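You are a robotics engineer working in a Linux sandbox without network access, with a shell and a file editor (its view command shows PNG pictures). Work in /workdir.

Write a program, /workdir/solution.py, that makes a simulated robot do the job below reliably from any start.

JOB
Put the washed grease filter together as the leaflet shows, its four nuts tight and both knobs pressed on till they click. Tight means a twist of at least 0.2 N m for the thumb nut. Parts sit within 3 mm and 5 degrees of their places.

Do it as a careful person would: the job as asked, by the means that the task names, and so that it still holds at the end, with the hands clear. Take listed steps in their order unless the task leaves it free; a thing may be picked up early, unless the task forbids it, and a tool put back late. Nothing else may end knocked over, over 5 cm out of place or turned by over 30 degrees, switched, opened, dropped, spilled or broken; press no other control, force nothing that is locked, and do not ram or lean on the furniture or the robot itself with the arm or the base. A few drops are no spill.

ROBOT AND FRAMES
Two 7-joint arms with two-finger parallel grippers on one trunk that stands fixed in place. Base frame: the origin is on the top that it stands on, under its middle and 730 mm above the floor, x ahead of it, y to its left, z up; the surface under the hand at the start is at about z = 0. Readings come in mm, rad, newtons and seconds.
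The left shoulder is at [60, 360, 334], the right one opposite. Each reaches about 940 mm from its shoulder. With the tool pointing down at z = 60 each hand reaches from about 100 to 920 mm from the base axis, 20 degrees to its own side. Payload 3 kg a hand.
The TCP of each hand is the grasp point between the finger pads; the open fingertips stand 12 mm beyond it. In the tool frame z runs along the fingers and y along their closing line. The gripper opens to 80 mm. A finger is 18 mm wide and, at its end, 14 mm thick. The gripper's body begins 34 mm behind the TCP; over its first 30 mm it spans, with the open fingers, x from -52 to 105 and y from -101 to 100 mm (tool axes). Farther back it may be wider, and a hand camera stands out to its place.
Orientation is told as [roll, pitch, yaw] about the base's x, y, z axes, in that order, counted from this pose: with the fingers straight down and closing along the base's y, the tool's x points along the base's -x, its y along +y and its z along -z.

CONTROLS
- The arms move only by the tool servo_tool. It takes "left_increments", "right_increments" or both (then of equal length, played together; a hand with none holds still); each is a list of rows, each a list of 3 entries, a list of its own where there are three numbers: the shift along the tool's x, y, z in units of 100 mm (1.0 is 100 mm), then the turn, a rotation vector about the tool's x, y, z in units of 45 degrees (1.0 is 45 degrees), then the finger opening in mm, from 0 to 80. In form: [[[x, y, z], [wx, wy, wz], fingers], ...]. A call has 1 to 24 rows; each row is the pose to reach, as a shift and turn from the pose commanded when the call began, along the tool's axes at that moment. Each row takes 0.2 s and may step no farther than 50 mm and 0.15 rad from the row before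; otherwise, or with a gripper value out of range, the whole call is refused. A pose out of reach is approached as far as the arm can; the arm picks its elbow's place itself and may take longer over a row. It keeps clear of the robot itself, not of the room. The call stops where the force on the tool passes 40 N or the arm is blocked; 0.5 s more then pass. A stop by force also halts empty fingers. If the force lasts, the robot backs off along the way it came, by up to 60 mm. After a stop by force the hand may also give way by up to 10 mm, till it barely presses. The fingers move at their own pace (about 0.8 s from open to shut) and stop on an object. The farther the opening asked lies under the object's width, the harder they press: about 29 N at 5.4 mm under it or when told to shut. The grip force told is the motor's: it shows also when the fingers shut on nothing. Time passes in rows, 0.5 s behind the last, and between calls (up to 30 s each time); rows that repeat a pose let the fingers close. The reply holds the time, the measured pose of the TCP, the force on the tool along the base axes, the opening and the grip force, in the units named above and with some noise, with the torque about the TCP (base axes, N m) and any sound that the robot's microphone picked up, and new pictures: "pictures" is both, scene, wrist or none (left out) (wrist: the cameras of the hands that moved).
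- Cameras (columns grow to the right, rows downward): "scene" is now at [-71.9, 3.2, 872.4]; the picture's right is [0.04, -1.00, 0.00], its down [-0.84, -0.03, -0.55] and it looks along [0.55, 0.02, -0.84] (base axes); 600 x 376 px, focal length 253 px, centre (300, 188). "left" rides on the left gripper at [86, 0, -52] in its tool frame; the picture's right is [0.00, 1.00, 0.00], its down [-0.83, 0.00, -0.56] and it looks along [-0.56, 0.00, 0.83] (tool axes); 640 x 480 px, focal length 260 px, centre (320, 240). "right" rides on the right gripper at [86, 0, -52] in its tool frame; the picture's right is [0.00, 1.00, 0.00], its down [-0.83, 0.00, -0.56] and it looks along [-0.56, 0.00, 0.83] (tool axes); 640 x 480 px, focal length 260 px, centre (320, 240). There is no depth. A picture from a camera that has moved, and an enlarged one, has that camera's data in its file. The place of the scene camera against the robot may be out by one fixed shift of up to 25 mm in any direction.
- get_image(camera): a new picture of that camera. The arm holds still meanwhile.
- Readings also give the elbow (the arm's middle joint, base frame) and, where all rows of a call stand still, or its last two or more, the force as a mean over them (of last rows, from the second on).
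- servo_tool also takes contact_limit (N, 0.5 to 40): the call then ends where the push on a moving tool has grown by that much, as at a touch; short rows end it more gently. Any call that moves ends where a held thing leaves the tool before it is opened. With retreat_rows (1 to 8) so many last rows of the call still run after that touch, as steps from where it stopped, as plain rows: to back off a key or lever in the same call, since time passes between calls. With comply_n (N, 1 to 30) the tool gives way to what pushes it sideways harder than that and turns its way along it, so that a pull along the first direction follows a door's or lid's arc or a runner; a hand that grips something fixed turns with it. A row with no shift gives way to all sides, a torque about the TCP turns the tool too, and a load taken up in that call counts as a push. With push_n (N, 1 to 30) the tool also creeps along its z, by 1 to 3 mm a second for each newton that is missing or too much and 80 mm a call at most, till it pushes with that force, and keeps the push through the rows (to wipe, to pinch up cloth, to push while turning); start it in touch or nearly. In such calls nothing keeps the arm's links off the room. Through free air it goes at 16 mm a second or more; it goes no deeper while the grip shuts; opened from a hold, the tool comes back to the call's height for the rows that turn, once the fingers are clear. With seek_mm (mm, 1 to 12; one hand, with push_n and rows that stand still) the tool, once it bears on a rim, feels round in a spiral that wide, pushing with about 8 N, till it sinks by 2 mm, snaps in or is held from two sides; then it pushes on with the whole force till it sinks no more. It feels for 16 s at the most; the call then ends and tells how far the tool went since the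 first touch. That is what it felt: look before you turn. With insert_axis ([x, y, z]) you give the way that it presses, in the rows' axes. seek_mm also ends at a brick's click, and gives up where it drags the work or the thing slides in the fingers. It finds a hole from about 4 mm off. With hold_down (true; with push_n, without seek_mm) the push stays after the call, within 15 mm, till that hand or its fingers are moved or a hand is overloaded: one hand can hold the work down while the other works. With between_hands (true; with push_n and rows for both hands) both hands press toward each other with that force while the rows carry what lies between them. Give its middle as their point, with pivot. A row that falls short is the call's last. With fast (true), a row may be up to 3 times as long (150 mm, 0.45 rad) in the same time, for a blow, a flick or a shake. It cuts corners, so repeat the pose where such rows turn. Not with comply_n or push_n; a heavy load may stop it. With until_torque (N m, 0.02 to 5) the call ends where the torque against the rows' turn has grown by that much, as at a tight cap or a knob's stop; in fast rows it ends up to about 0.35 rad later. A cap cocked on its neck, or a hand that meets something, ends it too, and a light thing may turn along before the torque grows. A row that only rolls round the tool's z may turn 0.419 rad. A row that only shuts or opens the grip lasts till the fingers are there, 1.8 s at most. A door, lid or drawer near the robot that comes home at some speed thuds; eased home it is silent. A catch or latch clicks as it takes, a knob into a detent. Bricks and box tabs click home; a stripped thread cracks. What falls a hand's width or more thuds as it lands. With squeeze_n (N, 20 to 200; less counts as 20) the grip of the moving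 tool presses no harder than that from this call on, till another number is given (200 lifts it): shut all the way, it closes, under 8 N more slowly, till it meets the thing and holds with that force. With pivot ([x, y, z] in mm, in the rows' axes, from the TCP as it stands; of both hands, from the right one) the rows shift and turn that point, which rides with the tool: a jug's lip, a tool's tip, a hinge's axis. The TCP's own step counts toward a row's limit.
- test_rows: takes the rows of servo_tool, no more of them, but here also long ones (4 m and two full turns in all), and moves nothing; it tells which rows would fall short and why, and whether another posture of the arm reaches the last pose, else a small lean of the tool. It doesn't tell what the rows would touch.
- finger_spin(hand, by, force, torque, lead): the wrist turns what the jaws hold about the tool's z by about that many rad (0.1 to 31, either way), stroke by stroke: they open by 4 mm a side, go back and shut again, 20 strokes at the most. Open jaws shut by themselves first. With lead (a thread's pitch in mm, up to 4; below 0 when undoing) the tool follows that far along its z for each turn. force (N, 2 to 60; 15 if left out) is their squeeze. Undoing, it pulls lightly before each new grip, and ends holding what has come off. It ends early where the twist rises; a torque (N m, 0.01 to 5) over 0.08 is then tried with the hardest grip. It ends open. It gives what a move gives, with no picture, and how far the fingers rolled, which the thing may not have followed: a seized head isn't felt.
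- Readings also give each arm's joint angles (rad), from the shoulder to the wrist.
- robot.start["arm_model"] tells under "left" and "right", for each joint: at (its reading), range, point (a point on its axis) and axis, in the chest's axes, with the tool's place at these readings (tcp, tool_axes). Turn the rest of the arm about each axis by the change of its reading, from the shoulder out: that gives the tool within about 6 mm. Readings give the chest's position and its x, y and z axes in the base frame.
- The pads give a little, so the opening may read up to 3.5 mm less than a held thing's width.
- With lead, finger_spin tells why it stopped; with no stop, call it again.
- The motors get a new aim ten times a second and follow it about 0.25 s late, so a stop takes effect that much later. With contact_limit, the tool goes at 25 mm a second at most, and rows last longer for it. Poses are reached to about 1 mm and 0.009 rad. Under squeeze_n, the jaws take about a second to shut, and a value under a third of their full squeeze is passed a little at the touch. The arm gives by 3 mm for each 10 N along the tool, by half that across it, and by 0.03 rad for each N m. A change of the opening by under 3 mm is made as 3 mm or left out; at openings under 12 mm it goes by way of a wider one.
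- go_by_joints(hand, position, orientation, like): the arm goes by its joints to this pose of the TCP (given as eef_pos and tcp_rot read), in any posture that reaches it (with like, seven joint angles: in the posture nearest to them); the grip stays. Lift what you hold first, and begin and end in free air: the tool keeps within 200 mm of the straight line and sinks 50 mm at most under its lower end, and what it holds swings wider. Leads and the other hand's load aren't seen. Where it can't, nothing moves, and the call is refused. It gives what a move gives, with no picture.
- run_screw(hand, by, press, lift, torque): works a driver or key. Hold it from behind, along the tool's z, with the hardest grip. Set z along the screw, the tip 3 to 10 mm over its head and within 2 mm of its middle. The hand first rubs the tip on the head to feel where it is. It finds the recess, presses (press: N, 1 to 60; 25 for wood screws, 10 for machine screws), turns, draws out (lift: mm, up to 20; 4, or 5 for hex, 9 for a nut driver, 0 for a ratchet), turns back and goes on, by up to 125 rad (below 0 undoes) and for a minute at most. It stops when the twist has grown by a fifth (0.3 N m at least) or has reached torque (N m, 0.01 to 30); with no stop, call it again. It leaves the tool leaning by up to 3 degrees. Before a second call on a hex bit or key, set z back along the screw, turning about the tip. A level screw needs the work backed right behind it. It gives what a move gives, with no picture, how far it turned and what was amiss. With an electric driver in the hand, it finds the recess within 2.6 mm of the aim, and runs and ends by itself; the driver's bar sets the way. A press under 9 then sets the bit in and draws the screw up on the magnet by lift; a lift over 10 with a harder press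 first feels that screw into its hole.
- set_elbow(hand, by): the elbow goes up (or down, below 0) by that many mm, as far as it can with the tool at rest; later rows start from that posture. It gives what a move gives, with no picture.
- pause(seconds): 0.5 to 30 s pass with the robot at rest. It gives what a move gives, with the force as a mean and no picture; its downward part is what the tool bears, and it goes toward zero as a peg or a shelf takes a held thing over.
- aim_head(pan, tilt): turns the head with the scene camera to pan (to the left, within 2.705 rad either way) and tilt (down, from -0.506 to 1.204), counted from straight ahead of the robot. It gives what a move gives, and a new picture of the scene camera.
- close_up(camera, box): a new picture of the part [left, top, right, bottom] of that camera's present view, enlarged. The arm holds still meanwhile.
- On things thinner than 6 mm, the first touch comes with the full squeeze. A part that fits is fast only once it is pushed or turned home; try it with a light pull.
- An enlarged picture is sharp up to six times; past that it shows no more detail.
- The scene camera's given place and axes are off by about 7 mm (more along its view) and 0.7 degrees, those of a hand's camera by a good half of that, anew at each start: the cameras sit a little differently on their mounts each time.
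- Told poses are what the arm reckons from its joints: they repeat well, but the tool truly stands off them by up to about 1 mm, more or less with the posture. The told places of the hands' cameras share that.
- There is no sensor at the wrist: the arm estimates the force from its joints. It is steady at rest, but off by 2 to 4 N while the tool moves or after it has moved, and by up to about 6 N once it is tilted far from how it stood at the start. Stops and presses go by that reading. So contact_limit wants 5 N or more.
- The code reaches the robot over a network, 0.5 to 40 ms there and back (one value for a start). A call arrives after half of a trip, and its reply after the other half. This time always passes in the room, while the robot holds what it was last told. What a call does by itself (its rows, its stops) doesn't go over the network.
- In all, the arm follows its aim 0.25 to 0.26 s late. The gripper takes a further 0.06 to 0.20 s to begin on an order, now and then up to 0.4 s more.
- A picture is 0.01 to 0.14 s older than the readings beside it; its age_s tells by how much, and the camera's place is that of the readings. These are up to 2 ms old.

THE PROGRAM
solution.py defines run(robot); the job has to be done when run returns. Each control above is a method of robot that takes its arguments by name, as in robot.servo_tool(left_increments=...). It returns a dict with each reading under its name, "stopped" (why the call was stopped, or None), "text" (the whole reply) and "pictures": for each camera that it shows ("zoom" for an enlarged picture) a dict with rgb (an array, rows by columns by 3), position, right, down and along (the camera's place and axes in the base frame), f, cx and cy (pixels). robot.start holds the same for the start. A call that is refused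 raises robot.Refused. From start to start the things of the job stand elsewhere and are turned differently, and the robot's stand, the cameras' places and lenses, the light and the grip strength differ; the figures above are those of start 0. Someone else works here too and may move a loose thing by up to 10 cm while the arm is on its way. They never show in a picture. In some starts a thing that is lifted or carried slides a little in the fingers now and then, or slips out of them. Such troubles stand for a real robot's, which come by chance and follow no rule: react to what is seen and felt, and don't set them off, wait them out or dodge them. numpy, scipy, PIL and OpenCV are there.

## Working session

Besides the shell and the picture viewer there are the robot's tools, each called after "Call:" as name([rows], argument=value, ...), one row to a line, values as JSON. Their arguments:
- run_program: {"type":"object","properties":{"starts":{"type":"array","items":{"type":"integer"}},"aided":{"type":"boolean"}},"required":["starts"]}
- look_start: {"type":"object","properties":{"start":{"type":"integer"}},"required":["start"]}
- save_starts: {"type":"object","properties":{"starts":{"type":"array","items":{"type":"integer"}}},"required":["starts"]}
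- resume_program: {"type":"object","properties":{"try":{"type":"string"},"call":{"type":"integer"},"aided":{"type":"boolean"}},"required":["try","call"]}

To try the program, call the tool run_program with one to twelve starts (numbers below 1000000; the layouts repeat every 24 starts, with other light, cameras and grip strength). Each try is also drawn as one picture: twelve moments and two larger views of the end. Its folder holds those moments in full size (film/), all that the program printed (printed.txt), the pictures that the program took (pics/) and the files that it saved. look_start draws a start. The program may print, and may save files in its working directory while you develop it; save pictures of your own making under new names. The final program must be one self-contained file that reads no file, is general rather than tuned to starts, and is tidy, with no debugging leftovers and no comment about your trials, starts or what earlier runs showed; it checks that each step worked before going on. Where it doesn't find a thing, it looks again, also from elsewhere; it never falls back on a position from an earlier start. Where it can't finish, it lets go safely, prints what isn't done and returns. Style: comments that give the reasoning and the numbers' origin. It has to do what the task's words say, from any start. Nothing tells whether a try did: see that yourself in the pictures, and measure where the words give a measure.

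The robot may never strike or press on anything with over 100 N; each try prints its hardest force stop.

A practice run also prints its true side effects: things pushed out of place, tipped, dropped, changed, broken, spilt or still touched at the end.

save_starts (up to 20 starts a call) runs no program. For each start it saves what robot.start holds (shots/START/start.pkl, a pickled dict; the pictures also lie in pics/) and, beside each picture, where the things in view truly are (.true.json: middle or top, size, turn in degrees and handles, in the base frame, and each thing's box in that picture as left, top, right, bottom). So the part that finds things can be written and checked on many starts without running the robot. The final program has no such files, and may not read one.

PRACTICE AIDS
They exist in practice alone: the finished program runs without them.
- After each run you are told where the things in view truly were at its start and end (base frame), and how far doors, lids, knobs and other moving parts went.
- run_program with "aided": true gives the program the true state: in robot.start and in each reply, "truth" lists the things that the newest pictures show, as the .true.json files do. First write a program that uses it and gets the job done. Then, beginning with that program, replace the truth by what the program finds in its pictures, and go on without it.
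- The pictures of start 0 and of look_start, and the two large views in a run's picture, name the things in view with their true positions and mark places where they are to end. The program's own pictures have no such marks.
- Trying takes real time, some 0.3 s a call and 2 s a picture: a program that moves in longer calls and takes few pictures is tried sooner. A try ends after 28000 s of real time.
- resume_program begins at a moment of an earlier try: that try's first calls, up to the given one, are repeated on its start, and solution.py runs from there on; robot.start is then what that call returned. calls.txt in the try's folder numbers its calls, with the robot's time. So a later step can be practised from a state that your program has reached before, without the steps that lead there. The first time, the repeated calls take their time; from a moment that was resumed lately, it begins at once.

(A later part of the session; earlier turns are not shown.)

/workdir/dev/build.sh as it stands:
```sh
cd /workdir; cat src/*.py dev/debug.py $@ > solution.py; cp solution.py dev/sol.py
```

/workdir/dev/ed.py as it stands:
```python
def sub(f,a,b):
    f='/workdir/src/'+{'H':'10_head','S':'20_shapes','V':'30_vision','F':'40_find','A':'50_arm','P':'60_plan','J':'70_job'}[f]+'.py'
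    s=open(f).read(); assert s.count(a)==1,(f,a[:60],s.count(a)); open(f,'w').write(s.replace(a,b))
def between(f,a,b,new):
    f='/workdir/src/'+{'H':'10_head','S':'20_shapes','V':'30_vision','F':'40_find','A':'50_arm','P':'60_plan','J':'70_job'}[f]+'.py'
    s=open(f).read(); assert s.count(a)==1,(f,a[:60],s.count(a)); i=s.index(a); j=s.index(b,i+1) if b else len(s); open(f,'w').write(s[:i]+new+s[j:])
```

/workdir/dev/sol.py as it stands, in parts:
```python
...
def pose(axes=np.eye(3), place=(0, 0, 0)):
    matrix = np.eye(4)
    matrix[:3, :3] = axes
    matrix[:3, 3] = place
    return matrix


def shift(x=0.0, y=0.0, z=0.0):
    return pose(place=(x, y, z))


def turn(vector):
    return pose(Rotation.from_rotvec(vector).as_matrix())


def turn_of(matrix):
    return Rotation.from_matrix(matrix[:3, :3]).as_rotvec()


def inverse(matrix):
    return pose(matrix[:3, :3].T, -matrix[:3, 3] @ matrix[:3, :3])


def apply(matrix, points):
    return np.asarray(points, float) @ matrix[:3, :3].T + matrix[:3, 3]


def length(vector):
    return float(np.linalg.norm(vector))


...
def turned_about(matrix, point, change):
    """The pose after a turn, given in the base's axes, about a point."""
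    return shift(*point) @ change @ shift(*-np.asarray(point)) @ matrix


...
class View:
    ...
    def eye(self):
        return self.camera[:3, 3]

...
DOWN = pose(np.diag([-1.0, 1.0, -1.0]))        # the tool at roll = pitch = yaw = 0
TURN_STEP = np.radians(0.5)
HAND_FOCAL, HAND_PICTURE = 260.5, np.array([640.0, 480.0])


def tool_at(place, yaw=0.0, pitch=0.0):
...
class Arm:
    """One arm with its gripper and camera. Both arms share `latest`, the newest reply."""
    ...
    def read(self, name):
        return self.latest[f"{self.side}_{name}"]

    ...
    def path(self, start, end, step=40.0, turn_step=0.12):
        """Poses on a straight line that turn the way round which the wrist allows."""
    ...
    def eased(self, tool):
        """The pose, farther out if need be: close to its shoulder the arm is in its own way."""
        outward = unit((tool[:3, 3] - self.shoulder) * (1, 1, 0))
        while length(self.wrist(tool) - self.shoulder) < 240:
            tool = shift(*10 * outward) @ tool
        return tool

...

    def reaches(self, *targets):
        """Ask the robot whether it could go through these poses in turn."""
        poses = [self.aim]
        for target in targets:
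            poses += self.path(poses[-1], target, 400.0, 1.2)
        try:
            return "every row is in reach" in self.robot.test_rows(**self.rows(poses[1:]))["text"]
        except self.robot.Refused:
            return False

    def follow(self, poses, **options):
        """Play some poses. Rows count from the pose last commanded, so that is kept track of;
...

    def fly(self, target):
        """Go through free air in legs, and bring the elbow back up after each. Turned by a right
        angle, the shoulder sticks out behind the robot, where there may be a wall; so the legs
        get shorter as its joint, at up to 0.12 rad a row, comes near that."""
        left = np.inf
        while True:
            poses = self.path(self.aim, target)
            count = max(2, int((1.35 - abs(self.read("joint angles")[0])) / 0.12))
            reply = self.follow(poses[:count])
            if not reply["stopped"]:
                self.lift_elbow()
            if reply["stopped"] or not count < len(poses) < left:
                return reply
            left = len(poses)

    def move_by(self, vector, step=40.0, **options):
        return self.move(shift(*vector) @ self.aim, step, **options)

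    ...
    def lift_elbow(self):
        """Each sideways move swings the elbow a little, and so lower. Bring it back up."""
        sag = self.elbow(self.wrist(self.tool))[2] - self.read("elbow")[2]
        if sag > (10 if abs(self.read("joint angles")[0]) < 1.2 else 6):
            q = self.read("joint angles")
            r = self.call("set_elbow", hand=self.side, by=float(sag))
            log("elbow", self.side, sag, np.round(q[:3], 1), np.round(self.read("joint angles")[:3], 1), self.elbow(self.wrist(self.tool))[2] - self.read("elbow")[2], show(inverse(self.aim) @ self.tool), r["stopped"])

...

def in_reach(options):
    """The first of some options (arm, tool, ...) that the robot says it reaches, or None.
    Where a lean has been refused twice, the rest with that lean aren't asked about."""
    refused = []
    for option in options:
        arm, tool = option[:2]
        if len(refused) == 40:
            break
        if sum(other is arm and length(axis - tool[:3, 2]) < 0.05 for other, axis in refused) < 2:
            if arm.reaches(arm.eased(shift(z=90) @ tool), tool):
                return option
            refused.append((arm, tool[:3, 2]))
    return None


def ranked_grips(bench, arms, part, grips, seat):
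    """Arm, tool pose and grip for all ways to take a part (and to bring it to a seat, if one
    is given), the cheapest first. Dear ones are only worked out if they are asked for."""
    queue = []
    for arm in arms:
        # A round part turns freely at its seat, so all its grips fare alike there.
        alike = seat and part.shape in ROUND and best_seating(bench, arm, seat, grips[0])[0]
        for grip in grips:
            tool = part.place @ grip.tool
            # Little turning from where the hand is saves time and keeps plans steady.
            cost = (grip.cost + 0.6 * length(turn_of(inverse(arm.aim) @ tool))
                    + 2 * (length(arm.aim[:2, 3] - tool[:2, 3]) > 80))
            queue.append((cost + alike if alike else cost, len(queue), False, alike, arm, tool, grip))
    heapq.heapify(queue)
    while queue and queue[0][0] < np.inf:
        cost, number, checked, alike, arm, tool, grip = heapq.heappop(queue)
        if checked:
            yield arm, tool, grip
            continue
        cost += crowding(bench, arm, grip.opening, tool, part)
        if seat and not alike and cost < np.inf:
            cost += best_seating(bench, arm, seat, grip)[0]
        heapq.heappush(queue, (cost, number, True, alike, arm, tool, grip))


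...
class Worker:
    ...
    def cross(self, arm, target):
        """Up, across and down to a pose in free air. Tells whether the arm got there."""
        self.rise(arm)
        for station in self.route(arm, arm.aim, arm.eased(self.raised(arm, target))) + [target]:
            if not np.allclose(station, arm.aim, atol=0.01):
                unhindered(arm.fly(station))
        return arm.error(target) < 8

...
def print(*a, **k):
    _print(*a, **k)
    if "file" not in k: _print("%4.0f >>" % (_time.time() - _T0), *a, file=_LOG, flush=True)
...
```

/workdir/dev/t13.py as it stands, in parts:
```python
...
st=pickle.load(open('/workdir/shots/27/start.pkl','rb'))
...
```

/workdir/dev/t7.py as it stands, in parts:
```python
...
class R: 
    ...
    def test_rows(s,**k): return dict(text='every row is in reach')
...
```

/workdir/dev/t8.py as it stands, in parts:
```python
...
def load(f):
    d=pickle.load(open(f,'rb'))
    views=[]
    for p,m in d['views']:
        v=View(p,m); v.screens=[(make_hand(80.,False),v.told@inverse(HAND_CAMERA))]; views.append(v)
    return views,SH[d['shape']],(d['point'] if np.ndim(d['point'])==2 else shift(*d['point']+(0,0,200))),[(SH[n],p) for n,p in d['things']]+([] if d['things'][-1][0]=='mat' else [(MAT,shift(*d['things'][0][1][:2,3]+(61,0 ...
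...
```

```bash
cd /workdir; python3 -c "
import pickle; st=pickle.load(open('shots/27/start.pkl','rb')); print([k for k in st]); print(st['chest position'])"; cat > /tmp/e.py <<'E'
from ed import *
between("A","    def fly(self, target):","    def move_by(self, vector",'''    def fly(self, target):
        """Go through free air, and bring the elbow back up. That is done on the way, too,
        wherever the shoulder would otherwise turn too far."""
        left = np.inf
        while True:
            poses = self.path(self.aim, target)
            count = max(2, np.argmax(np.r_[self.shoulder_turns(poses[:22]), np.inf] > SHOULDER_TURN))
            reply = self.follow(poses[:count])
            if not reply["stopped"]:
                self.lift_elbow()
            if reply["stopped"] or not count < len(poses) < left:
                return reply
            left = len(poses)

''')
sub("A","HAND_FOCAL, HAND_PICTURE = 260.5, np.array([640.0, 480.0])\n","""HAND_FOCAL, HAND_PICTURE = 260.5, np.array([640.0, 480.0])
SHOULDER_TURN = 1.3                # near a right angle its housing may meet the sill behind it
""")
sub("A","if sag > (10 if abs(self.read(\"joint angles\")[0]) < 1.2 else 6):","if sag > (10 if abs(self.read(\"joint angles\")[0]) < SHOULDER_TURN - 0.2 else 6):")
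between("A","    def reaches(self, *targets):","        try:\n            return \"every row",'''    def tour(self, targets, step=40.0, turn_step=0.12):
        poses = [self.aim]
        for target in targets:
            poses += self.path(poses[-1], target, step, turn_step)
        return poses[1:]

    def shoulder_turns(self, poses):
        """How far the first joint would be turned at each of some poses. The arm follows its
        rows by the smallest change of those joints that aren't at a stop."""
        model, chest = self.robot.start["arm_model"][self.side], shift(*self.latest["chest position"])
        angles, (low, high), turns = np.array(self.read("joint angles")), np.transpose(model["range"]), []
        for target in np.repeat(poses, 2, axis=0):
            chain, points, axes = chest, [], []
            for point, axis, change in zip(model["point"], model["axis"], angles - model["at"]):
                points.append(apply(chain, point))
                axes.append(chain[:3, :3] @ axis)
                chain = chain @ turned_about(np.eye(4), point, turn(change * np.array(axis)))
            tool = chain @ pose(np.transpose(model["tool_axes"]), model["tcp"])
            effects = np.c_[np.cross(axes, tool[:3, 3] - points) / 1e3, axes]       # m and rad
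            error = np.r_[(target - tool)[:3, 3] / 1e3, turn_of(target @ inverse(tool))]
            for _ in range(2):
                moved = angles + effects @ np.linalg.solve(effects.T @ effects + 1e-3 * np.eye(6), error)
                effects[(moved < low) | (moved > high)] = 0
            angles = moved
            turns.append(abs(angles[0]))
        return turns[1::2]

    def reaches(self, *targets):
        """Ask the robot whether it could go through these poses in turn."""
        rows = self.rows(self.tour(targets, 400.0, 1.2))
''')
sub("A",'''self.robot.test_rows(**self.rows(poses[1:]))["text"]''','''self.robot.test_rows(**rows)["text"]''')
between("P","def in_reach(options):","def ranked_grips(",'''def in_reach(options):
    """The first of some options (arm, tool, ...) that the robot says it reaches, or None. Those
    that would turn the shoulder too far come last. Where a lean has been refused twice, the
    rest with that lean aren't asked about."""
    def way(arm, tool, *_):
        return arm.eased(shift(z=90) @ tool), tool

    def barred(arm, tool, *_):
        return sum(other is arm and length(axis - tool[:3, 2]) < 0.05 for other, axis in refused) > 1

    def reordered():
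        awkward = []
        for option in itertools.filterfalse(lambda option: barred(*option), options):
            arm = option[0]
            shoulder = max(arm.shoulder_turns(arm.tour(way(*option), 60.0, 0.2))[-3:])
            if shoulder < SHOULDER_TURN:
                yield option
            else:
                awkward.append((shoulder, option))
                if len(awkward) % 30 == 0:
                    yield from (entry[1] for entry in sorted(awkward[-30:], key=lambda entry: entry[0]))
        yield from (entry[1] for entry in sorted(awkward[len(awkward) // 30 * 30:], key=lambda entry: entry[0]))

    refused = []
    for option in reordered():
        if not barred(*option):
            if option[0].reaches(*way(*option)):
                return option
            refused.append((option[0], option[1][:3, 2]))
            if len(refused) == 40:
                break
    return None


''')
E
PYTHONPATH=dev python3 /tmp/e.py; sh dev/build.sh; cd dev; cat > t14.py <<'E'
from t13 import *
class R: start=st
lat=dict(st); arm=Arm(R,'left',lat); arm.aim=rows[0][0]; lat['left_joint angles']=rows[0][1].tolist()
for tg in ((488.2,125.7,90,7.9,-29.3,29.3),(452.7,125.5,98,15.7,-27.2,58.6)):
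  T=pose(Rotation.from_rotvec(np.radians(tg[3:])).as_matrix(),tg[:3])@DOWN
  for a in ((40,.12),(60,.2),(80,.3)):
    t=time.time(); print(np.round(arm.shoulder_turns(arm.tour([T,shift(z=-70)@T],*a)),2),round(time.time()-t,3))
E
python3 t14.py
```

```text
['stopped', 'text', 'time_s', 'left_eef_pos', 'left_tcp_rot', 'left_wrist_force', 'left_torque', 'left_finger_gap', 'left_grasp_force', 'left_joint angles', 'left_elbow', 'right_eef_pos', 'right_tcp_rot', 'right_wrist_force', 'right_torque', 'right_finger_gap', 'right_grasp_force', 'right_joint angles', 'right_elbow', 'chest position', 'chest axes', 'head pan, tilt', 'pictures', 'arm_model']
[-0.0, -0.1, 334.0]
[0.31 0.35 0.39 0.43 0.47 0.52 0.57 0.62 0.68 0.75 0.84 0.97 1.13 1.3  1.47 1.62 1.74 1.63 1.53] 0.018
[0.34 0.41 0.48 0.56 0.65 0.77 0.95 1.22 1.51 1.74 1.62 1.53] 0.009
[0.37 0.47 0.59 0.73 0.99 1.39 1.74 1.53] 0.006
[0.33 0.4  0.46 0.54 0.61 0.7  0.8  0.92 1.06 1.21 1.37 1.52 1.76 1.66 1.58] 0.01
[0.37 0.48 0.61 0.75 0.94 1.17 1.42 1.83 1.72 1.63] 0.008
[0.41 0.57 0.75 1.01 1.34 1.89 1.67] 0.005
```

```bash
cd /workdir; ls; ls dev src; wc -l src/*.py; cat dev/n.py; cat dev/r10.py; cat dev/build.sh
```

```text
dev
pics
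runs
shots
solution.py
src
src_020
src_025
src_029
src_034
start0
v
dev:
base.py
build.sh
debug.py
ed.py
exp1.py
exp2.py
exp3.py
exp4.py
fing.py
fing0.pkl
fing1.pkl
fing2.pkl
fing2.py
fing2b.py
fing3.py
fl.pkl
fr1.py
fr2.py
frv.pkl
lg.sh
log.txt
m1.py
m2.py
m3.py
meas.py
mont.py
mounts
n.py
prof.py
r1.py
r10.py
r11.py
r2.py
r3.py
r4.py
r5.py
r6.py
r7.py
r9.py
sol.py
survey_run.py
t1.py
t10.py
t11.py
t12.py
t13.py
t14.py
t2.py
t3.py
t4.py
t5.py
t5.sh
t6.py
t7.py
t8.py
t9.py
util.py

src:
10_head.py
20_shapes.py
30_vision.py
40_find.py
50_arm.py
60_plan.py
70_job.py
    84 src/10_head.py
   260 src/20_shapes.py
   156 src/30_vision.py
   443 src/40_find.py
   282 src/50_arm.py
   286 src/60_plan.py
   640 src/70_job.py
  2151 total
_run2 = run
def run(robot):
    global FILLED, POINT
    FILLED, POINT = 12, (649, 115, 13)
    _run2(robot)
_run = run
def run(robot):
    global make_seats
    _ms = make_seats
    def make_seats():
        seats = _ms()
        for s in seats[:FILLED]: s.filled = True
        return seats
    plain, first = Job.survey, [1]
    def survey(self):
        plain(self)
        if first:
            first.clear(); self.search(self.bench.seats[FILLED].shape, shift(*POINT))
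    Job.survey = survey
    plain_fill = Job.fill
    def fill(self, seat):
        if self.bench.seats[FILLED].filled: raise Lost("enough")
        plain_fill(self, seat)
    Job.fill = fill
    _run(robot)
cd /workdir; cat src/*.py dev/debug.py $@ > solution.py; cp solution.py dev/sol.py
```

```bash
cd /workdir; cat src/10_head.py src/50_arm.py
```

```text
"""Put the grease filter together as its leaflet shows.

The leaflet's order: five short baffles, open side up, between the teeth of the lower ledges;
four long baffles, open side down, over the teeth of the upper ledges; two clamp bars over the
studs; four thumb nuts, collar down; two knobs on the bars' pins.

Every part is found by fitting its edges to pictures of the hand cameras. The fits leave about
1 mm of play, so a held part and the frame are measured together, by the same camera, just
before the part goes in: what is wrong with that camera's place then drops out.

Units are mm, rad and N. A pose is a 4 x 4 matrix, in the base frame unless said otherwise.
"""
import functools
import heapq
import itertools

import cv2
import numpy as np
from scipy.optimize import linprog
from scipy.spatial.transform import Rotation

X, Y, Z = np.eye(3)


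# ---------------------------------------------------------------------------------- poses

def pose(axes=np.eye(3), place=(0, 0, 0)):
    matrix = np.eye(4)
    matrix[:3, :3] = axes
    matrix[:3, 3] = place
    return matrix


def shift(x=0.0, y=0.0, z=0.0):
    return pose(place=(x, y, z))


def turn(vector):
    return pose(Rotation.from_rotvec(vector).as_matrix())


def turn_of(matrix):
    return Rotation.from_matrix(matrix[:3, :3]).as_rotvec()


def inverse(matrix):
    return pose(matrix[:3, :3].T, -matrix[:3, 3] @ matrix[:3, :3])


def apply(matrix, points):
    return np.asarray(points, float) @ matrix[:3, :3].T + matrix[:3, 3]


def length(vector):
    return float(np.linalg.norm(vector))


def unit(vector):
    return vector / np.maximum(np.linalg.norm(vector, axis=-1, keepdims=True), 1e-9)


def angle_between(a, b):
    return float(np.arccos(np.clip(unit(a) @ unit(b), -1, 1)))


def swing(a, b):
    """The smallest turn that takes direction a to direction b."""
    axis = np.cross(a, b)
    return turn((unit(axis) if length(axis) > 1e-9 else X) * angle_between(a, b))


def heading(vector):
    return float(np.arctan2(vector[1], vector[0]))


def wrap(angle):
    return (angle + np.pi) % (2 * np.pi) - np.pi


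def turned_about(matrix, point, change):
    """The pose after a turn, given in the base's axes, about a point."""
    return shift(*point) @ change @ shift(*-np.asarray(point)) @ matrix


# ----------------------------------------------------------------------------------- arms

DOWN = pose(np.diag([-1.0, 1.0, -1.0]))        # the tool at roll = pitch = yaw = 0
TURN_STEP = np.radians(0.5)
HAND_FOCAL, HAND_PICTURE = 260.5, np.array([640.0, 480.0])
SHOULDER_TURN = 1.3                # near a right angle its housing may meet the sill behind it


def tool_at(place, yaw=0.0, pitch=0.0):
    return shift(*place) @ turn(yaw * Z) @ turn(pitch * Y) @ DOWN


class Arm:
    """One arm with its gripper and camera. Both arms share `latest`, the newest reply."""

    def __init__(self, robot, side, latest):
        self.robot, self.side, self.latest = robot, side, latest
        self.sign = 1 if side == "left" else -1
        self.shoulder = np.array([60.0, 360.0 * self.sign, 334.0])
        self.aim, self.opening = self.tool, 80.0
        self.mount, self.calibrated = np.eye(4), False     # the camera's true pose in its told one
        self.load = self.grasp = self.held = None          # a part, its grip, its pose in the tool's

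    def read(self, name):
        return self.latest[f"{self.side}_{name}"]

    @property
    def tool(self):
        axes = Rotation.from_euler("xyz", self.read("tcp_rot")).as_matrix()
        return pose(axes, self.read("eef_pos")) @ DOWN

    @property
    def gap(self):
        return self.read("finger_gap")

    @property
    def holds(self):
        """Whether the fingers stand as far apart as the grip on their load would have them."""
        return bool(self.load) and (max(0.7, self.grasp.width - 3.5) < self.gap
                                    < self.grasp.width + self.grasp.spread + 2)

    def bodies(self, tool):
        """Hand and load with their poses, for a pose of the tool."""
        load = [(self.load.shape, tool @ self.held)] if self.load else []
        return [(make_hand(self.opening or self.grasp.width), tool)] + load

    def call(self, control, **arguments):
        reply = getattr(self.robot, control)(**arguments)
        self.latest.update(reply)
        if abs(self.read("joint angles")[0]) > 1.35: log("Q1", self.side, control, np.round(self.read("joint angles"), 1), show(self.tool @ DOWN))
        if reply["stopped"] and "40 N" in reply["stopped"] or reply.get("heard"): log("!!", reply["stopped"], reply.get("heard"))
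        return reply

    def lean_and_twist(self, tool):
        """A tool's orientation as a lean from straight down (a rotation vector) after a twist
        about the vertical. The twist counts from the middle of the last joint's range, which
        is 45 degrees off the line from the shoulder, and so runs from -2.86 to 2.86."""
        lean = swing(-Z, tool[:3, 2])
        yaw = heading((inverse(lean) @ tool @ DOWN)[:3, 0])
        return turn_of(lean), wrap(yaw - self.mid_yaw(tool[:3, 3]))

    def mid_yaw(self, place):
        return heading(place - self.shoulder) - self.sign * np.pi / 4

    def path(self, start, end, step=40.0, turn_step=0.12):
        """Poses on a straight line that turn the way round which the wrist allows."""
        (lean, twist), (last_lean, last_twist) = map(self.lean_and_twist, (start, end))
        spin = last_twist - twist + wrap(self.mid_yaw(end[:3, 3]) - self.mid_yaw(start[:3, 3]))
        count = int(max(length(end[:3, 3] - start[:3, 3]) / step,
                        (abs(spin) + length(last_lean - lean)) / turn_step)) + 1
        yaw = twist + self.mid_yaw(start[:3, 3])
        return [shift(*(start[:3, 3] + part * (end[:3, 3] - start[:3, 3])))
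                @ turn(lean + part * (last_lean - lean)) @ tool_at((0, 0, 0), yaw + part * spin)
                for part in np.arange(1, count + 1) / count]

    def rows(self, poses):
        steps = [inverse(self.aim) @ target for target in poses]
        return {f"{self.side}_increments": [
            [(step[:3, 3] / 100).tolist(), (turn_of(step) / (np.pi / 4)).tolist(), self.opening]
            for step in steps]}

    def wrist(self, tool):
        """Where the wrist joint is: 207 mm behind the TCP and 88 mm toward the shoulder."""
        behind, along = apply(tool, -207 * Z), tool[:3, 2]
        inward = self.shoulder - behind
        return behind + 88 * unit(inward - (inward @ along) * along)

    def elbow(self, wrist):
        """Where the elbow is when it is up. Upper arm and forearm are 327 and 393 mm long."""
        span, along = length(wrist - self.shoulder), unit(wrist - self.shoulder)
        out = (span ** 2 + 327 ** 2 - 393 ** 2) / (2 * span)
        return (self.shoulder + out * along
                + np.sqrt(max(327 ** 2 - out ** 2, 0)) * unit(Z - along[2] * along))

    def bend(self, tool):
        """How far the wrist is bent down from straight. The forearm's own axis is 0.21 rad off
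        the line from elbow to wrist."""
        wrist = self.wrist(tool)
        across = unit(np.cross(Z, wrist - self.shoulder))
        return np.arcsin(np.cross(unit(wrist - self.elbow(wrist)), tool[:3, 2]) @ across) - 0.21

    def strain(self, tool):
        """Below 1 where the arm should reach a pose. Its joints let the wrist be 213 to 719 mm
        from the shoulder; a little of that, and of the twist, is kept in reserve. A wrist that
        is nearly straight counts as strained too, since it may flip over or swing the elbow."""
        span = length(self.wrist(tool) - self.shoulder)
        return max(span / 705, 228 / span, abs(self.lean_and_twist(tool)[1]) / 2.7,
                   min(0.97, 0.88 - 0.3 * self.bend(tool)))

    def eased(self, tool):
        """The pose, farther out if need be: close to its shoulder the arm is in its own way."""
        outward = unit((tool[:3, 3] - self.shoulder) * (1, 1, 0))
        while length(self.wrist(tool) - self.shoulder) < 240:
            tool = shift(*10 * outward) @ tool
        return tool

    def spine(self, tool):
        """Points along upper arm and forearm."""
        wrist = self.wrist(tool)
        elbow = self.elbow(wrist)
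        return np.r_[np.linspace(self.shoulder, elbow, 10), np.linspace(elbow, wrist, 12)]

    def tour(self, targets, step=40.0, turn_step=0.12):
        poses = [self.aim]
        for target in targets:
            poses += self.path(poses[-1], target, step, turn_step)
        return poses[1:]

    def shoulder_turns(self, poses):
        """How far the first joint would be turned at each of some poses. The arm follows its
        rows by the smallest change of those joints that aren't at a stop."""
        model, chest = self.robot.start["arm_model"][self.side], shift(*self.latest["chest position"])
        angles, (low, high), turns = np.array(self.read("joint angles")), np.transpose(model["range"]), []
        for target in np.repeat(poses, 2, axis=0):
            chain, points, axes = chest, [], []
            for point, axis, change in zip(model["point"], model["axis"], angles - model["at"]):
                points.append(apply(chain, point))
                axes.append(chain[:3, :3] @ axis)
                chain = chain @ turned_about(np.eye(4), point, turn(change * np.array(axis)))
            tool = chain @ pose(np.transpose(model["tool_axes"]), model["tcp"])
            effects = np.c_[np.cross(axes, tool[:3, 3] - points) / 1e3, axes]       # m and rad
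            error = np.r_[(target - tool)[:3, 3] / 1e3, turn_of(target @ inverse(tool))]
            for _ in range(2):
                moved = angles + effects @ np.linalg.solve(effects.T @ effects + 1e-3 * np.eye(6), error)
                effects[(moved < low) | (moved > high)] = 0
            angles = moved
            turns.append(abs(angles[0]))
        return turns[1::2]

    def reaches(self, *targets):
        """Ask the robot whether it could go through these poses in turn."""
        rows = self.rows(self.tour(targets, 400.0, 1.2))
        try:
            return "every row is in reach" in self.robot.test_rows(**rows)["text"]
        except self.robot.Refused:
            return False

    def follow(self, poses, **options):
        """Play some poses. Rows count from the pose last commanded, so that is kept track of;
        after a stop or a push only the measured pose tells where it is."""
        reply = self.call("servo_tool", **self.rows(poses), **options)
        self.aim = poses[-1]
        if reply["stopped"] or self.error(self.aim) > 2.5:
            self.aim = self.tool
        return reply

    def move(self, target, step=40.0, **options):
        """Go straight to a pose. The reply's "stopped" tells of anything in the way."""
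        for _ in range(6):
            poses = self.path(self.aim, target, step)
            reply = self.follow(poses[:22], **options)
            if reply["stopped"] or len(poses) <= 22:
                break
        return reply

    def fly(self, target):
        """Go through free air, and bring the elbow back up. That is done on the way, too,
        wherever the shoulder would otherwise turn too far."""
        left = np.inf
        while True:
            poses = self.path(self.aim, target)
            count = max(2, np.argmax(np.r_[self.shoulder_turns(poses[:22]), np.inf] > SHOULDER_TURN))
            reply = self.follow(poses[:count])
            if not reply["stopped"]:
                self.lift_elbow()
            if reply["stopped"] or not count < len(poses) < left:
                return reply
            left = len(poses)

    def move_by(self, vector, step=40.0, **options):
        return self.move(shift(*vector) @ self.aim, step, **options)

    def roll(self, place, twist, sink, **options):
        """Turn the upright tool about a place to a twist, sinking by so many mm on the way.
        A row that only rolls may turn 0.419 rad; the first one rights the tool."""
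        twist_now = self.lean_and_twist(self.aim)[1]
        parts = np.linspace(0, 1, int(abs(twist - twist_now) / 0.38) + 2)
        return self.follow([tool_at(place - sink * part * Z, self.mid_yaw(place) + twist_now
                                    + part * (twist - twist_now)) for part in parts], **options)

    def settle(self, target):
        """Come as close to a pose as the motors can. They take their aim in whole steps of
        1 mm and half a degree along and about the base's axes, so only such steps are asked."""
        for _ in range(3):
            tool = self.tool
            steps = np.round(0.9 * np.r_[target[:3, 3] - tool[:3, 3],
                                         turn_of(target @ inverse(tool)) / TURN_STEP])
            if not steps.any():
                break
            self.move(shift(*steps[:3])
                      @ turned_about(self.aim, self.aim[:3, 3], turn(steps[3:] * TURN_STEP)))

    @property
    def twisted(self):
        """Whether the elbow has drifted round or the wrist has flipped over. Either may happen
        where two joints' axes pass through one line. The elbow would in the end come down on
        the leaflet, and the wrist soon meets its stop."""
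        angles = self.read("joint angles")
        return abs(angles[2]) > 0.7 or abs(angles[4]) > 2.0

    def lift_elbow(self):
        """Each sideways move swings the elbow a little, and so lower. Bring it back up."""
        sag = self.elbow(self.wrist(self.tool))[2] - self.read("elbow")[2]
        if sag > (10 if abs(self.read("joint angles")[0]) < SHOULDER_TURN - 0.2 else 6):
            q = self.read("joint angles")
            r = self.call("set_elbow", hand=self.side, by=float(sag))
            log("elbow", self.side, sag, np.round(q[:3], 1), np.round(self.read("joint angles")[:3], 1), self.elbow(self.wrist(self.tool))[2] - self.read("elbow")[2], show(inverse(self.aim) @ self.tool), r["stopped"])

    def untwist(self, place):
        """Go by the joints into the plain posture, with the tool straight ahead of the shoulder."""
        try:
            self.call("go_by_joints", hand=self.side, position=place.tolist(),
                      orientation=[0, 0, 0], like=[0, 0, 0, 2.0, 0, 1.1, 0])
        except self.robot.Refused:
            print(f"The {self.side} arm stays in its awkward posture.")
        self.aim = self.tool
        log("untwisted", np.round(self.read("joint angles"), 1).tolist(), show(self.tool @ DOWN))

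    def error(self, target, lever=100.0):
        """How far the tool is from a pose, with its turn counted at a lever's end."""
        off = inverse(self.tool) @ target
        return max(length(off[:3, 3]), lever * length(turn_of(off)))

    def grip(self, opening, **options):
        self.opening = float(opening)
        return self.follow([self.aim] * 2, **options)

    def snap(self, box):
        return self.robot.close_up(camera=self.side, box=[float(edge) for edge in box]
                                   )["pictures"]["zoom"]

    def view(self, picture):
        return View(picture, self.mount, [(make_hand(self.gap, False), self.tool)])

    def look(self, points, margin=12.0):
        """A view enlarged so that it just holds these points and a margin in mm."""
        local = apply(inverse(self.tool @ HAND_CAMERA @ self.mount), points)
        depth = np.maximum(local[:, 2:], 30)
        low, high = (np.clip(pick((local[:, :2] + side * margin) / depth, axis=0) * HAND_FOCAL
                             + HAND_PICTURE / 2, 0, HAND_PICTURE)
                     for side, pick in ((-1, np.min), (1, np.max)))
        half = HAND_PICTURE / 2 * max(((high - low) / HAND_PICTURE).max(), 1 / 6)
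        middle = np.clip((low + high) / 2, half, HAND_PICTURE - half)
        return self.view(self.snap([*(middle - half), *(middle + half)]))

    def look_all(self):
        return self.view(self.snap([0, 0, *HAND_PICTURE]))

    def look_wide(self):
        """The whole picture at twice its size, joined from four close-ups. Each has an
        exposure of its own, which is evened out along the seams."""
        pictures = [self.snap([x, y, x + 320, y + 240]) for y in (0, 240) for x in (0, 320)]
        a, b, c, d = (np.asarray(picture["rgb"], np.float32) for picture in pictures)

        def evened(tile, own_edge, other_edge):
            return tile * np.median((other_edge.mean(axis=2) + 1) / (own_edge.mean(axis=2) + 1))

        b, c = evened(b, b[:, :2], a[:, -2:]), evened(c, c[:2], a[-2:])
        d = evened(d, d[:2], b[-2:])
        return self.view(dict(pictures[0], rgb=np.vstack([np.hstack([a, b]), np.hstack([c, d])])))
```

```bash
cd /workdir; cat src/60_plan.py
```

```text
# ------------------------------------------------------- what lies where, and how to take it

class Miss(Exception):
    """A step didn't work. The job looks again and tries anew."""


class Lost(Exception):
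    """A part can't be found anywhere, so the job can't go on."""


class Seat:
    """A place that a part has to end in, in the frame's axes."""

    def __init__(self, shape, x, y, z, first_touch):
        self.shape, self.filled = shape, False
        self.place = shift(x, y, z) @ turn(np.pi / 2 * Z * (shape in (SHORT, LONG)))
        self.lead_in = first_touch - z         # how far over its seat the part meets the frame


def make_seats():
    """In the leaflet's order. Outer baffles come first, while the fingers have room there."""
    seats = [Seat(SHORT, PITCH * k, 0, LOWER_LEDGE, UPPER_LEDGE + 9) for k in (-2, 2, -1, 1, 0)]
    seats += [Seat(LONG, PITCH * k, 0, UPPER_LEDGE, RIM) for k in (-1.5, 1.5, -0.5, 0.5)]
    seats += [Seat(BAR, 0, y, RIM, STUD_TOP) for y in (STUD_Y, -STUD_Y)]
    seats += [Seat(NUT, x, y, BAR_TOP, STUD_TOP) for y in (STUD_Y, -STUD_Y)
              for x in (STUD_X, -STUD_X)]
    return seats + [Seat(KNOB, 0, y, BAR_TOP, RIM + PIN_TOP) for y in (STUD_Y, -STUD_Y)]


class Bench:
    """What is known of the things on the table."""

    def __init__(self):
        self.frame = self.mat = self.leaflet = None
        self.seats, self.loose = make_seats(), []

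    def seated(self, frame):
        return [(seat.shape, frame @ seat.place) for seat in self.seats if seat.filled]

    def wanted(self, shape):
        return sum(seat.shape is shape and not seat.filled for seat in self.seats)

    def over_frame(self, point):
        return (np.abs(apply(inverse(self.frame), point)[:2]) < FRAME_BLOCK.boxes[0, 1, :2] + 5).all()

    def things(self, but=None):
        return ([(FRAME, self.frame), (LEAFLET, self.leaflet)] + self.seated(self.frame)
                + [(part.shape, part.place) for part in self.loose if part is not but])

    def over_ground(self, shape, place):
        points = apply(place, shape.points)
        return float((points[:, 2] - ground_at(self.mat, points, 3.0)).min())

    def room(self, shape, place, but=None):
        """The free room round a body, up to 100 mm. The leaflet is known least well, so the
        gap to it counts half."""
        room = 100.0
        for other, other_place in self.things(but):
            if other is LEAFLET or length(other_place[:2, 3] - place[:2, 3]) < 250 + other.points.max():
                room = min(room, separation(shape, place, other, other_place) / (1 + (other is LEAFLET)))
        return room


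class Grip:
    """A way to hold a part: the tool's pose in the part's axes, the width between the pads,
    and the play left on each side of it as the fingers come down. A part that is taken askew
    spreads the pads more, unless they square it up."""

    def __init__(self, tool, width, play, cost):
        self.tool, self.width, self.cost = tool, width, cost + 0.7 * (7 - play)
        self.opening, self.release = width + 2 * play, width + 6
        self.squared, self.spread = inverse(tool), 0.0


def steel_grips(shape):
    """Across the width, or on one wall of a short baffle, since the outer slots leave no room
    for a finger. The fingertips, 12 mm beyond the TCP, come as deep as they can: to some 3 mm
    over the mat or the channel's floor. Off the middle the part's weight may turn it in the pads."""
    holds = {SHORT: [(0, 15, BAFFLE_WIDTH, 0)] + [(y, 17, SHEET, 3) for y in (-17, 17)],
             LONG: [(0, 15, BAFFLE_WIDTH, 0)], BAR: [(0, 14.5, BAR_WIDTH, 0)]}[shape]
    return [Grip(tool_at((x, y, z + higher), yaw, pitch), width, play,
                 cost + abs(x) * shape.size[0] / 1e3 + 2 * higher + 20 * abs(pitch))
            for y, z, width, cost in holds for x in (0, -16, 16, -32, 32, -48, 48)
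            for higher in (0, 2, 4) for play in (7, 4.5, 3) for yaw in (0, np.pi)
            for pitch in (0, -0.25, 0.25) if z + higher < shape.size[2] + 8.5]


def tumbled_grips(part):
    """Grips on a baffle or bar that lies on its back or side, or leans on something. The hand
    may stand 0.3 rad rolled against it, since the pads then still meet the same two faces.
    A little off its middle leaves room for the other hand."""
    shape, grips = part.shape, []
    for quarter in range(4):
        face = shift(*shape.middle) @ turn(quarter * np.pi / 2 * X)
        width, depth = np.roll(shape.size[1:], quarter)
        if (part.place @ face)[2, 2] < 0.55:
            continue
        for x, higher, play, yaw, pitch, roll in itertools.product(
                (0, -16, 16, -32, 32, -48, 48), (0, 3), (7, 3.5), (0, np.pi), (0, -0.25, 0.25),
                (0, -0.3, 0.3)):
            square = face @ tool_at((x, 0, 14.5 + higher - depth / 2), yaw, pitch)
            grip = Grip(turned_about(square, shape.middle, turn(roll * X)), width, play,
                        4 + abs(abs(x) - 16) / 8 + 2 * higher + 20 * abs(pitch) + 20 * abs(roll))
            grip.squared, grip.spread = inverse(square), depth * abs(roll)
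            grip.opening += grip.spread
            grips.append(grip)
    return grips


def round_grips(shape):
    """Across the head and along the axis, as a nut or knob is put on."""
    return [Grip(tool_at(shape.middle + 4 * Z, yaw), shape.size[0], play, 0)
            for yaw in np.arange(24) * np.pi / 12 for play in (7, 4)]


def leaning_grips(part, bench):
    """Grips across the head of a nut or knob, with the tool leaning. It leans as far toward
    the part's top as the ground allows; leaning back the other way then turns the part by some
    80 degrees, from its head to its side or from its side to its foot."""
    axis, width = part.place[:3, 2], part.shape.size[0]
    yaws = (np.arange(16) * np.pi / 8 if abs(axis[2]) > 0.9
            else heading(axis) + np.array([0, np.pi]))
    grips = []
    for yaw in yaws:
        for pitch in np.radians(np.arange(-35, 51, 5)):
            tool = tool_at(part.middle, yaw, pitch) @ shift(z=-3)
            tool = shift(z=max(0, 2 - bench.over_ground(make_hand(width + 14), tool))) @ tool
            x, _, z = apply(inverse(tool), part.middle)
            if abs(x) < 8.5 and z < 11:                     # still between the pads
                cost = 20 * angle_between(-tool[:3, 2], axis) + np.hypot(x, z) / 2
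                grips += [Grip(inverse(part.place) @ tool, width, play, cost) for play in (7, 4)]
    return grips


def crowding(bench, arm, opening, tool, but=None):
    """What it costs to stand at a pose, for want of room or reach; inf where it can't be."""
    hand, strain = make_hand(opening), arm.strain(tool)
    if strain > 1:
        return np.inf
    links = LEAFLET.distance(apply(inverse(bench.leaflet), arm.spine(tool))) - 70
    room = min(3 * bench.over_ground(hand, tool), links / 10)
    if room < 1:
        return np.inf
    room = min(room, bench.room(hand, tool, but))
    if room < 1:
        return np.inf
    strain = max(strain, arm.strain(shift(z=60) @ tool))       # it has to rise from there
    return 1.5 * max(0, 6 - room) + 30 * max(0, strain - 0.85) + 3 * strain


def best_seating(bench, arm, seat, grip):
    """The cost of the best way to stand at a seat with this grip, and the part's pose in the
    frame's axes. A round part may go on at any turn, the others either way round."""
    count = 12 if seat.shape in ROUND else 2
    ways = [seat.place @ turn(2 * np.pi * k / count * Z) for k in range(count)]
    return min(((crowding(bench, arm, grip.release, bench.frame @ way @ grip.tool), way)
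                for way in ways), key=lambda option: option[0])


def in_reach(options):
    """The first of some options (arm, tool, ...) that the robot says it reaches, or None. Those
    that would turn the shoulder too far come last. Where a lean has been refused twice, the
    rest with that lean aren't asked about."""
    def way(arm, tool, *_):
        return arm.eased(shift(z=90) @ tool), tool

    def barred(arm, tool, *_):
        return sum(other is arm and length(axis - tool[:3, 2]) < 0.05 for other, axis in refused) > 1

    def reordered():
        awkward = []
        for option in itertools.filterfalse(lambda option: barred(*option), options):
            arm = option[0]
            shoulder = max(arm.shoulder_turns(arm.tour(way(*option), 60.0, 0.2))[-3:])
            if shoulder < SHOULDER_TURN:
                yield option
            else:
                awkward.append((shoulder, option))
                if len(awkward) % 30 == 0:
                    yield from (entry[1] for entry in sorted(awkward[-30:], key=lambda entry: entry[0]))
        yield from (entry[1] for entry in sorted(awkward[len(awkward) // 30 * 30:], key=lambda entry: entry[0]))

    refused = []
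    for option in reordered():
        if not barred(*option):
            if option[0].reaches(*way(*option)):
                return option
            refused.append((option[0], option[1][:3, 2]))
            if len(refused) == 40:
                break
    return None


def ranked_grips(bench, arms, part, grips, seat):
    """Arm, tool pose and grip for all ways to take a part (and to bring it to a seat, if one
    is given), the cheapest first. Dear ones are only worked out if they are asked for."""
    queue = []
    for arm in arms:
        # A round part turns freely at its seat, so all its grips fare alike there.
        alike = seat and part.shape in ROUND and best_seating(bench, arm, seat, grips[0])[0]
        for grip in grips:
            tool = part.place @ grip.tool
            # Little turning from where the hand is saves time and keeps plans steady.
            cost = (grip.cost + 0.6 * length(turn_of(inverse(arm.aim) @ tool))
                    + 2 * (length(arm.aim[:2, 3] - tool[:2, 3]) > 80))
            queue.append((cost + alike if alike else cost, len(queue), False, alike, arm, tool, grip))
    heapq.heapify(queue)
    while queue and queue[0][0] < np.inf:
        cost, number, checked, alike, arm, tool, grip = heapq.heappop(queue)
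        if checked:
            yield arm, tool, grip
            continue
        cost += crowding(bench, arm, grip.opening, tool, part)
        if seat and not alike and cost < np.inf:
            cost += best_seating(bench, arm, seat, grip)[0]
        heapq.heappush(queue, (cost, number, True, alike, arm, tool, grip))


def plan_pick(bench, arms, part, seat):
    """An arm and a grip for a part, and whether they take it straight to its seat. If nothing
    does, because it lies the wrong way up, too tightly or too far off, it is laid down first."""
    grips = round_grips(part.shape) if part.shape in ROUND else steel_grips(part.shape)
    direct = part.place[2, 2] > 0.9 and in_reach(ranked_grips(bench, arms, part, grips, seat))
    if not direct:
        grips = leaning_grips(part, bench) if part.shape in ROUND else grips + tumbled_grips(part)
    option = direct or in_reach(ranked_grips(bench, arms, part, grips, None))
    if not option:
        raise Miss(f"no way to take a {part.shape.name}")
    return option[0], option[2], bool(direct)


def plan_handover(bench, giver, taker):
    """The giver's pose and the taker's grip that turn a baffle or bar the right way up. The
    hands lean toward each other, with the part lengthwise between them, over the mat beside
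    the frame. Their fingers, 21 mm wide, take it 36 mm apart."""
    shape, x = giver.load.shape, inverse(giver.held)[0, 3]
    place = min(apply(bench.mat, [(0, y, 190) for y in (-250, 250)]), key=lambda place: abs(place[1]))
    half_turn = angle_between(giver.held[:3, 2], -Z) / 2
    for more, yaw, takers_yaw in itertools.product((0, -0.4, 0.4), (0, np.pi), (0, np.pi)):
        offer = shift(*place) @ turn(-giver.sign * (half_turn + more) * X) @ tool_at((0, 0, 0), yaw)
        grip = Grip(tool_at((x - np.copysign(36, x), 0, 14.5), takers_yaw), shape.size[1], 7, 0)
        tool = offer @ giver.held @ grip.tool
        if tool[1, 2] * giver.sign > 0.3 and giver.reaches(offer) and taker.reaches(tool @ shift(z=-60), tool):
            return offer, grip
    raise Miss(f"no way to turn a {shape.name} over")


def plan_aside(bench, arm):
    """A tool pose that sets the load down on free mat, where both arms can take it, and as
    nearly upright, or level, as the ground lets the hand lean. The place that it came from is no good."""
    shape, held, opening, leans = arm.load.shape, arm.held, arm.grasp.opening, []
    for pitch in np.radians(np.arange(-35, 51, 5)):
        tool = tool_at((0, 0, 0), 0, pitch)
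        part_low = apply(tool @ held, shape.points)[:, 2].min()
        low = min(part_low, apply(tool, make_hand(opening).points)[:, 2].min() - 1.5)
        tilt = angle_between((tool @ held)[:3, 2], Z) if shape in ROUND else abs((tool @ held)[2, 0])
        leans.append((tilt + 0.04 * (part_low - low), tilt, shift(z=MAT_TOP - low) @ tool))
    leans.sort(key=lambda lean: lean[0])

    def merit(spot):
        free = min(other.distance(apply(inverse(place), [spot + 25 * Z]))
                   for other, place in bench.things() + [(FRAME_BLOCK, bench.frame)])
        return (min(free, 90) - 0.2 * np.hypot(spot[0] - 470, spot[1])
                - 30 * (length((spot - arm.load.middle)[:2]) < 30))

    spots = sorted((apply(bench.mat, (x, y, 0)) * (1, 1, 0) for x in range(-140, 141, 35)
                    for y in range(-420, 421, 35)), key=merit, reverse=True)

    def options():
        for _, tilt, leaning in leans[:4]:
            for spot in spots[:30]:
                tools = [shift(*spot) @ turn(k * np.pi / 6 * Z) @ leaning for k in range(12)]
                for tool, opposite in sorted(zip(tools, tools[6:] + tools[:6]),
                                             key=lambda pair: arm.strain(pair[0])):
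                    # A part that comes to lie on its side is taken next from the other side.
                    if (all(arm.bend(way) > 0.15 and crowding(bench, arm, opening, way) < 7
                            for way in ([tool] if tilt < 0.4 else [tool, opposite]))
                            and ground_at(bench.mat, apply(tool @ held, shape.points), -10).all()
                            and bench.room(shape, tool @ held) > 25
                            and bench.over_ground(shape, tool @ held) < 8):
                        yield arm, tool

    option = in_reach(options())
    if not option:
        raise Miss(f"no room to lay a {shape.name} down")
    return option[1]
```

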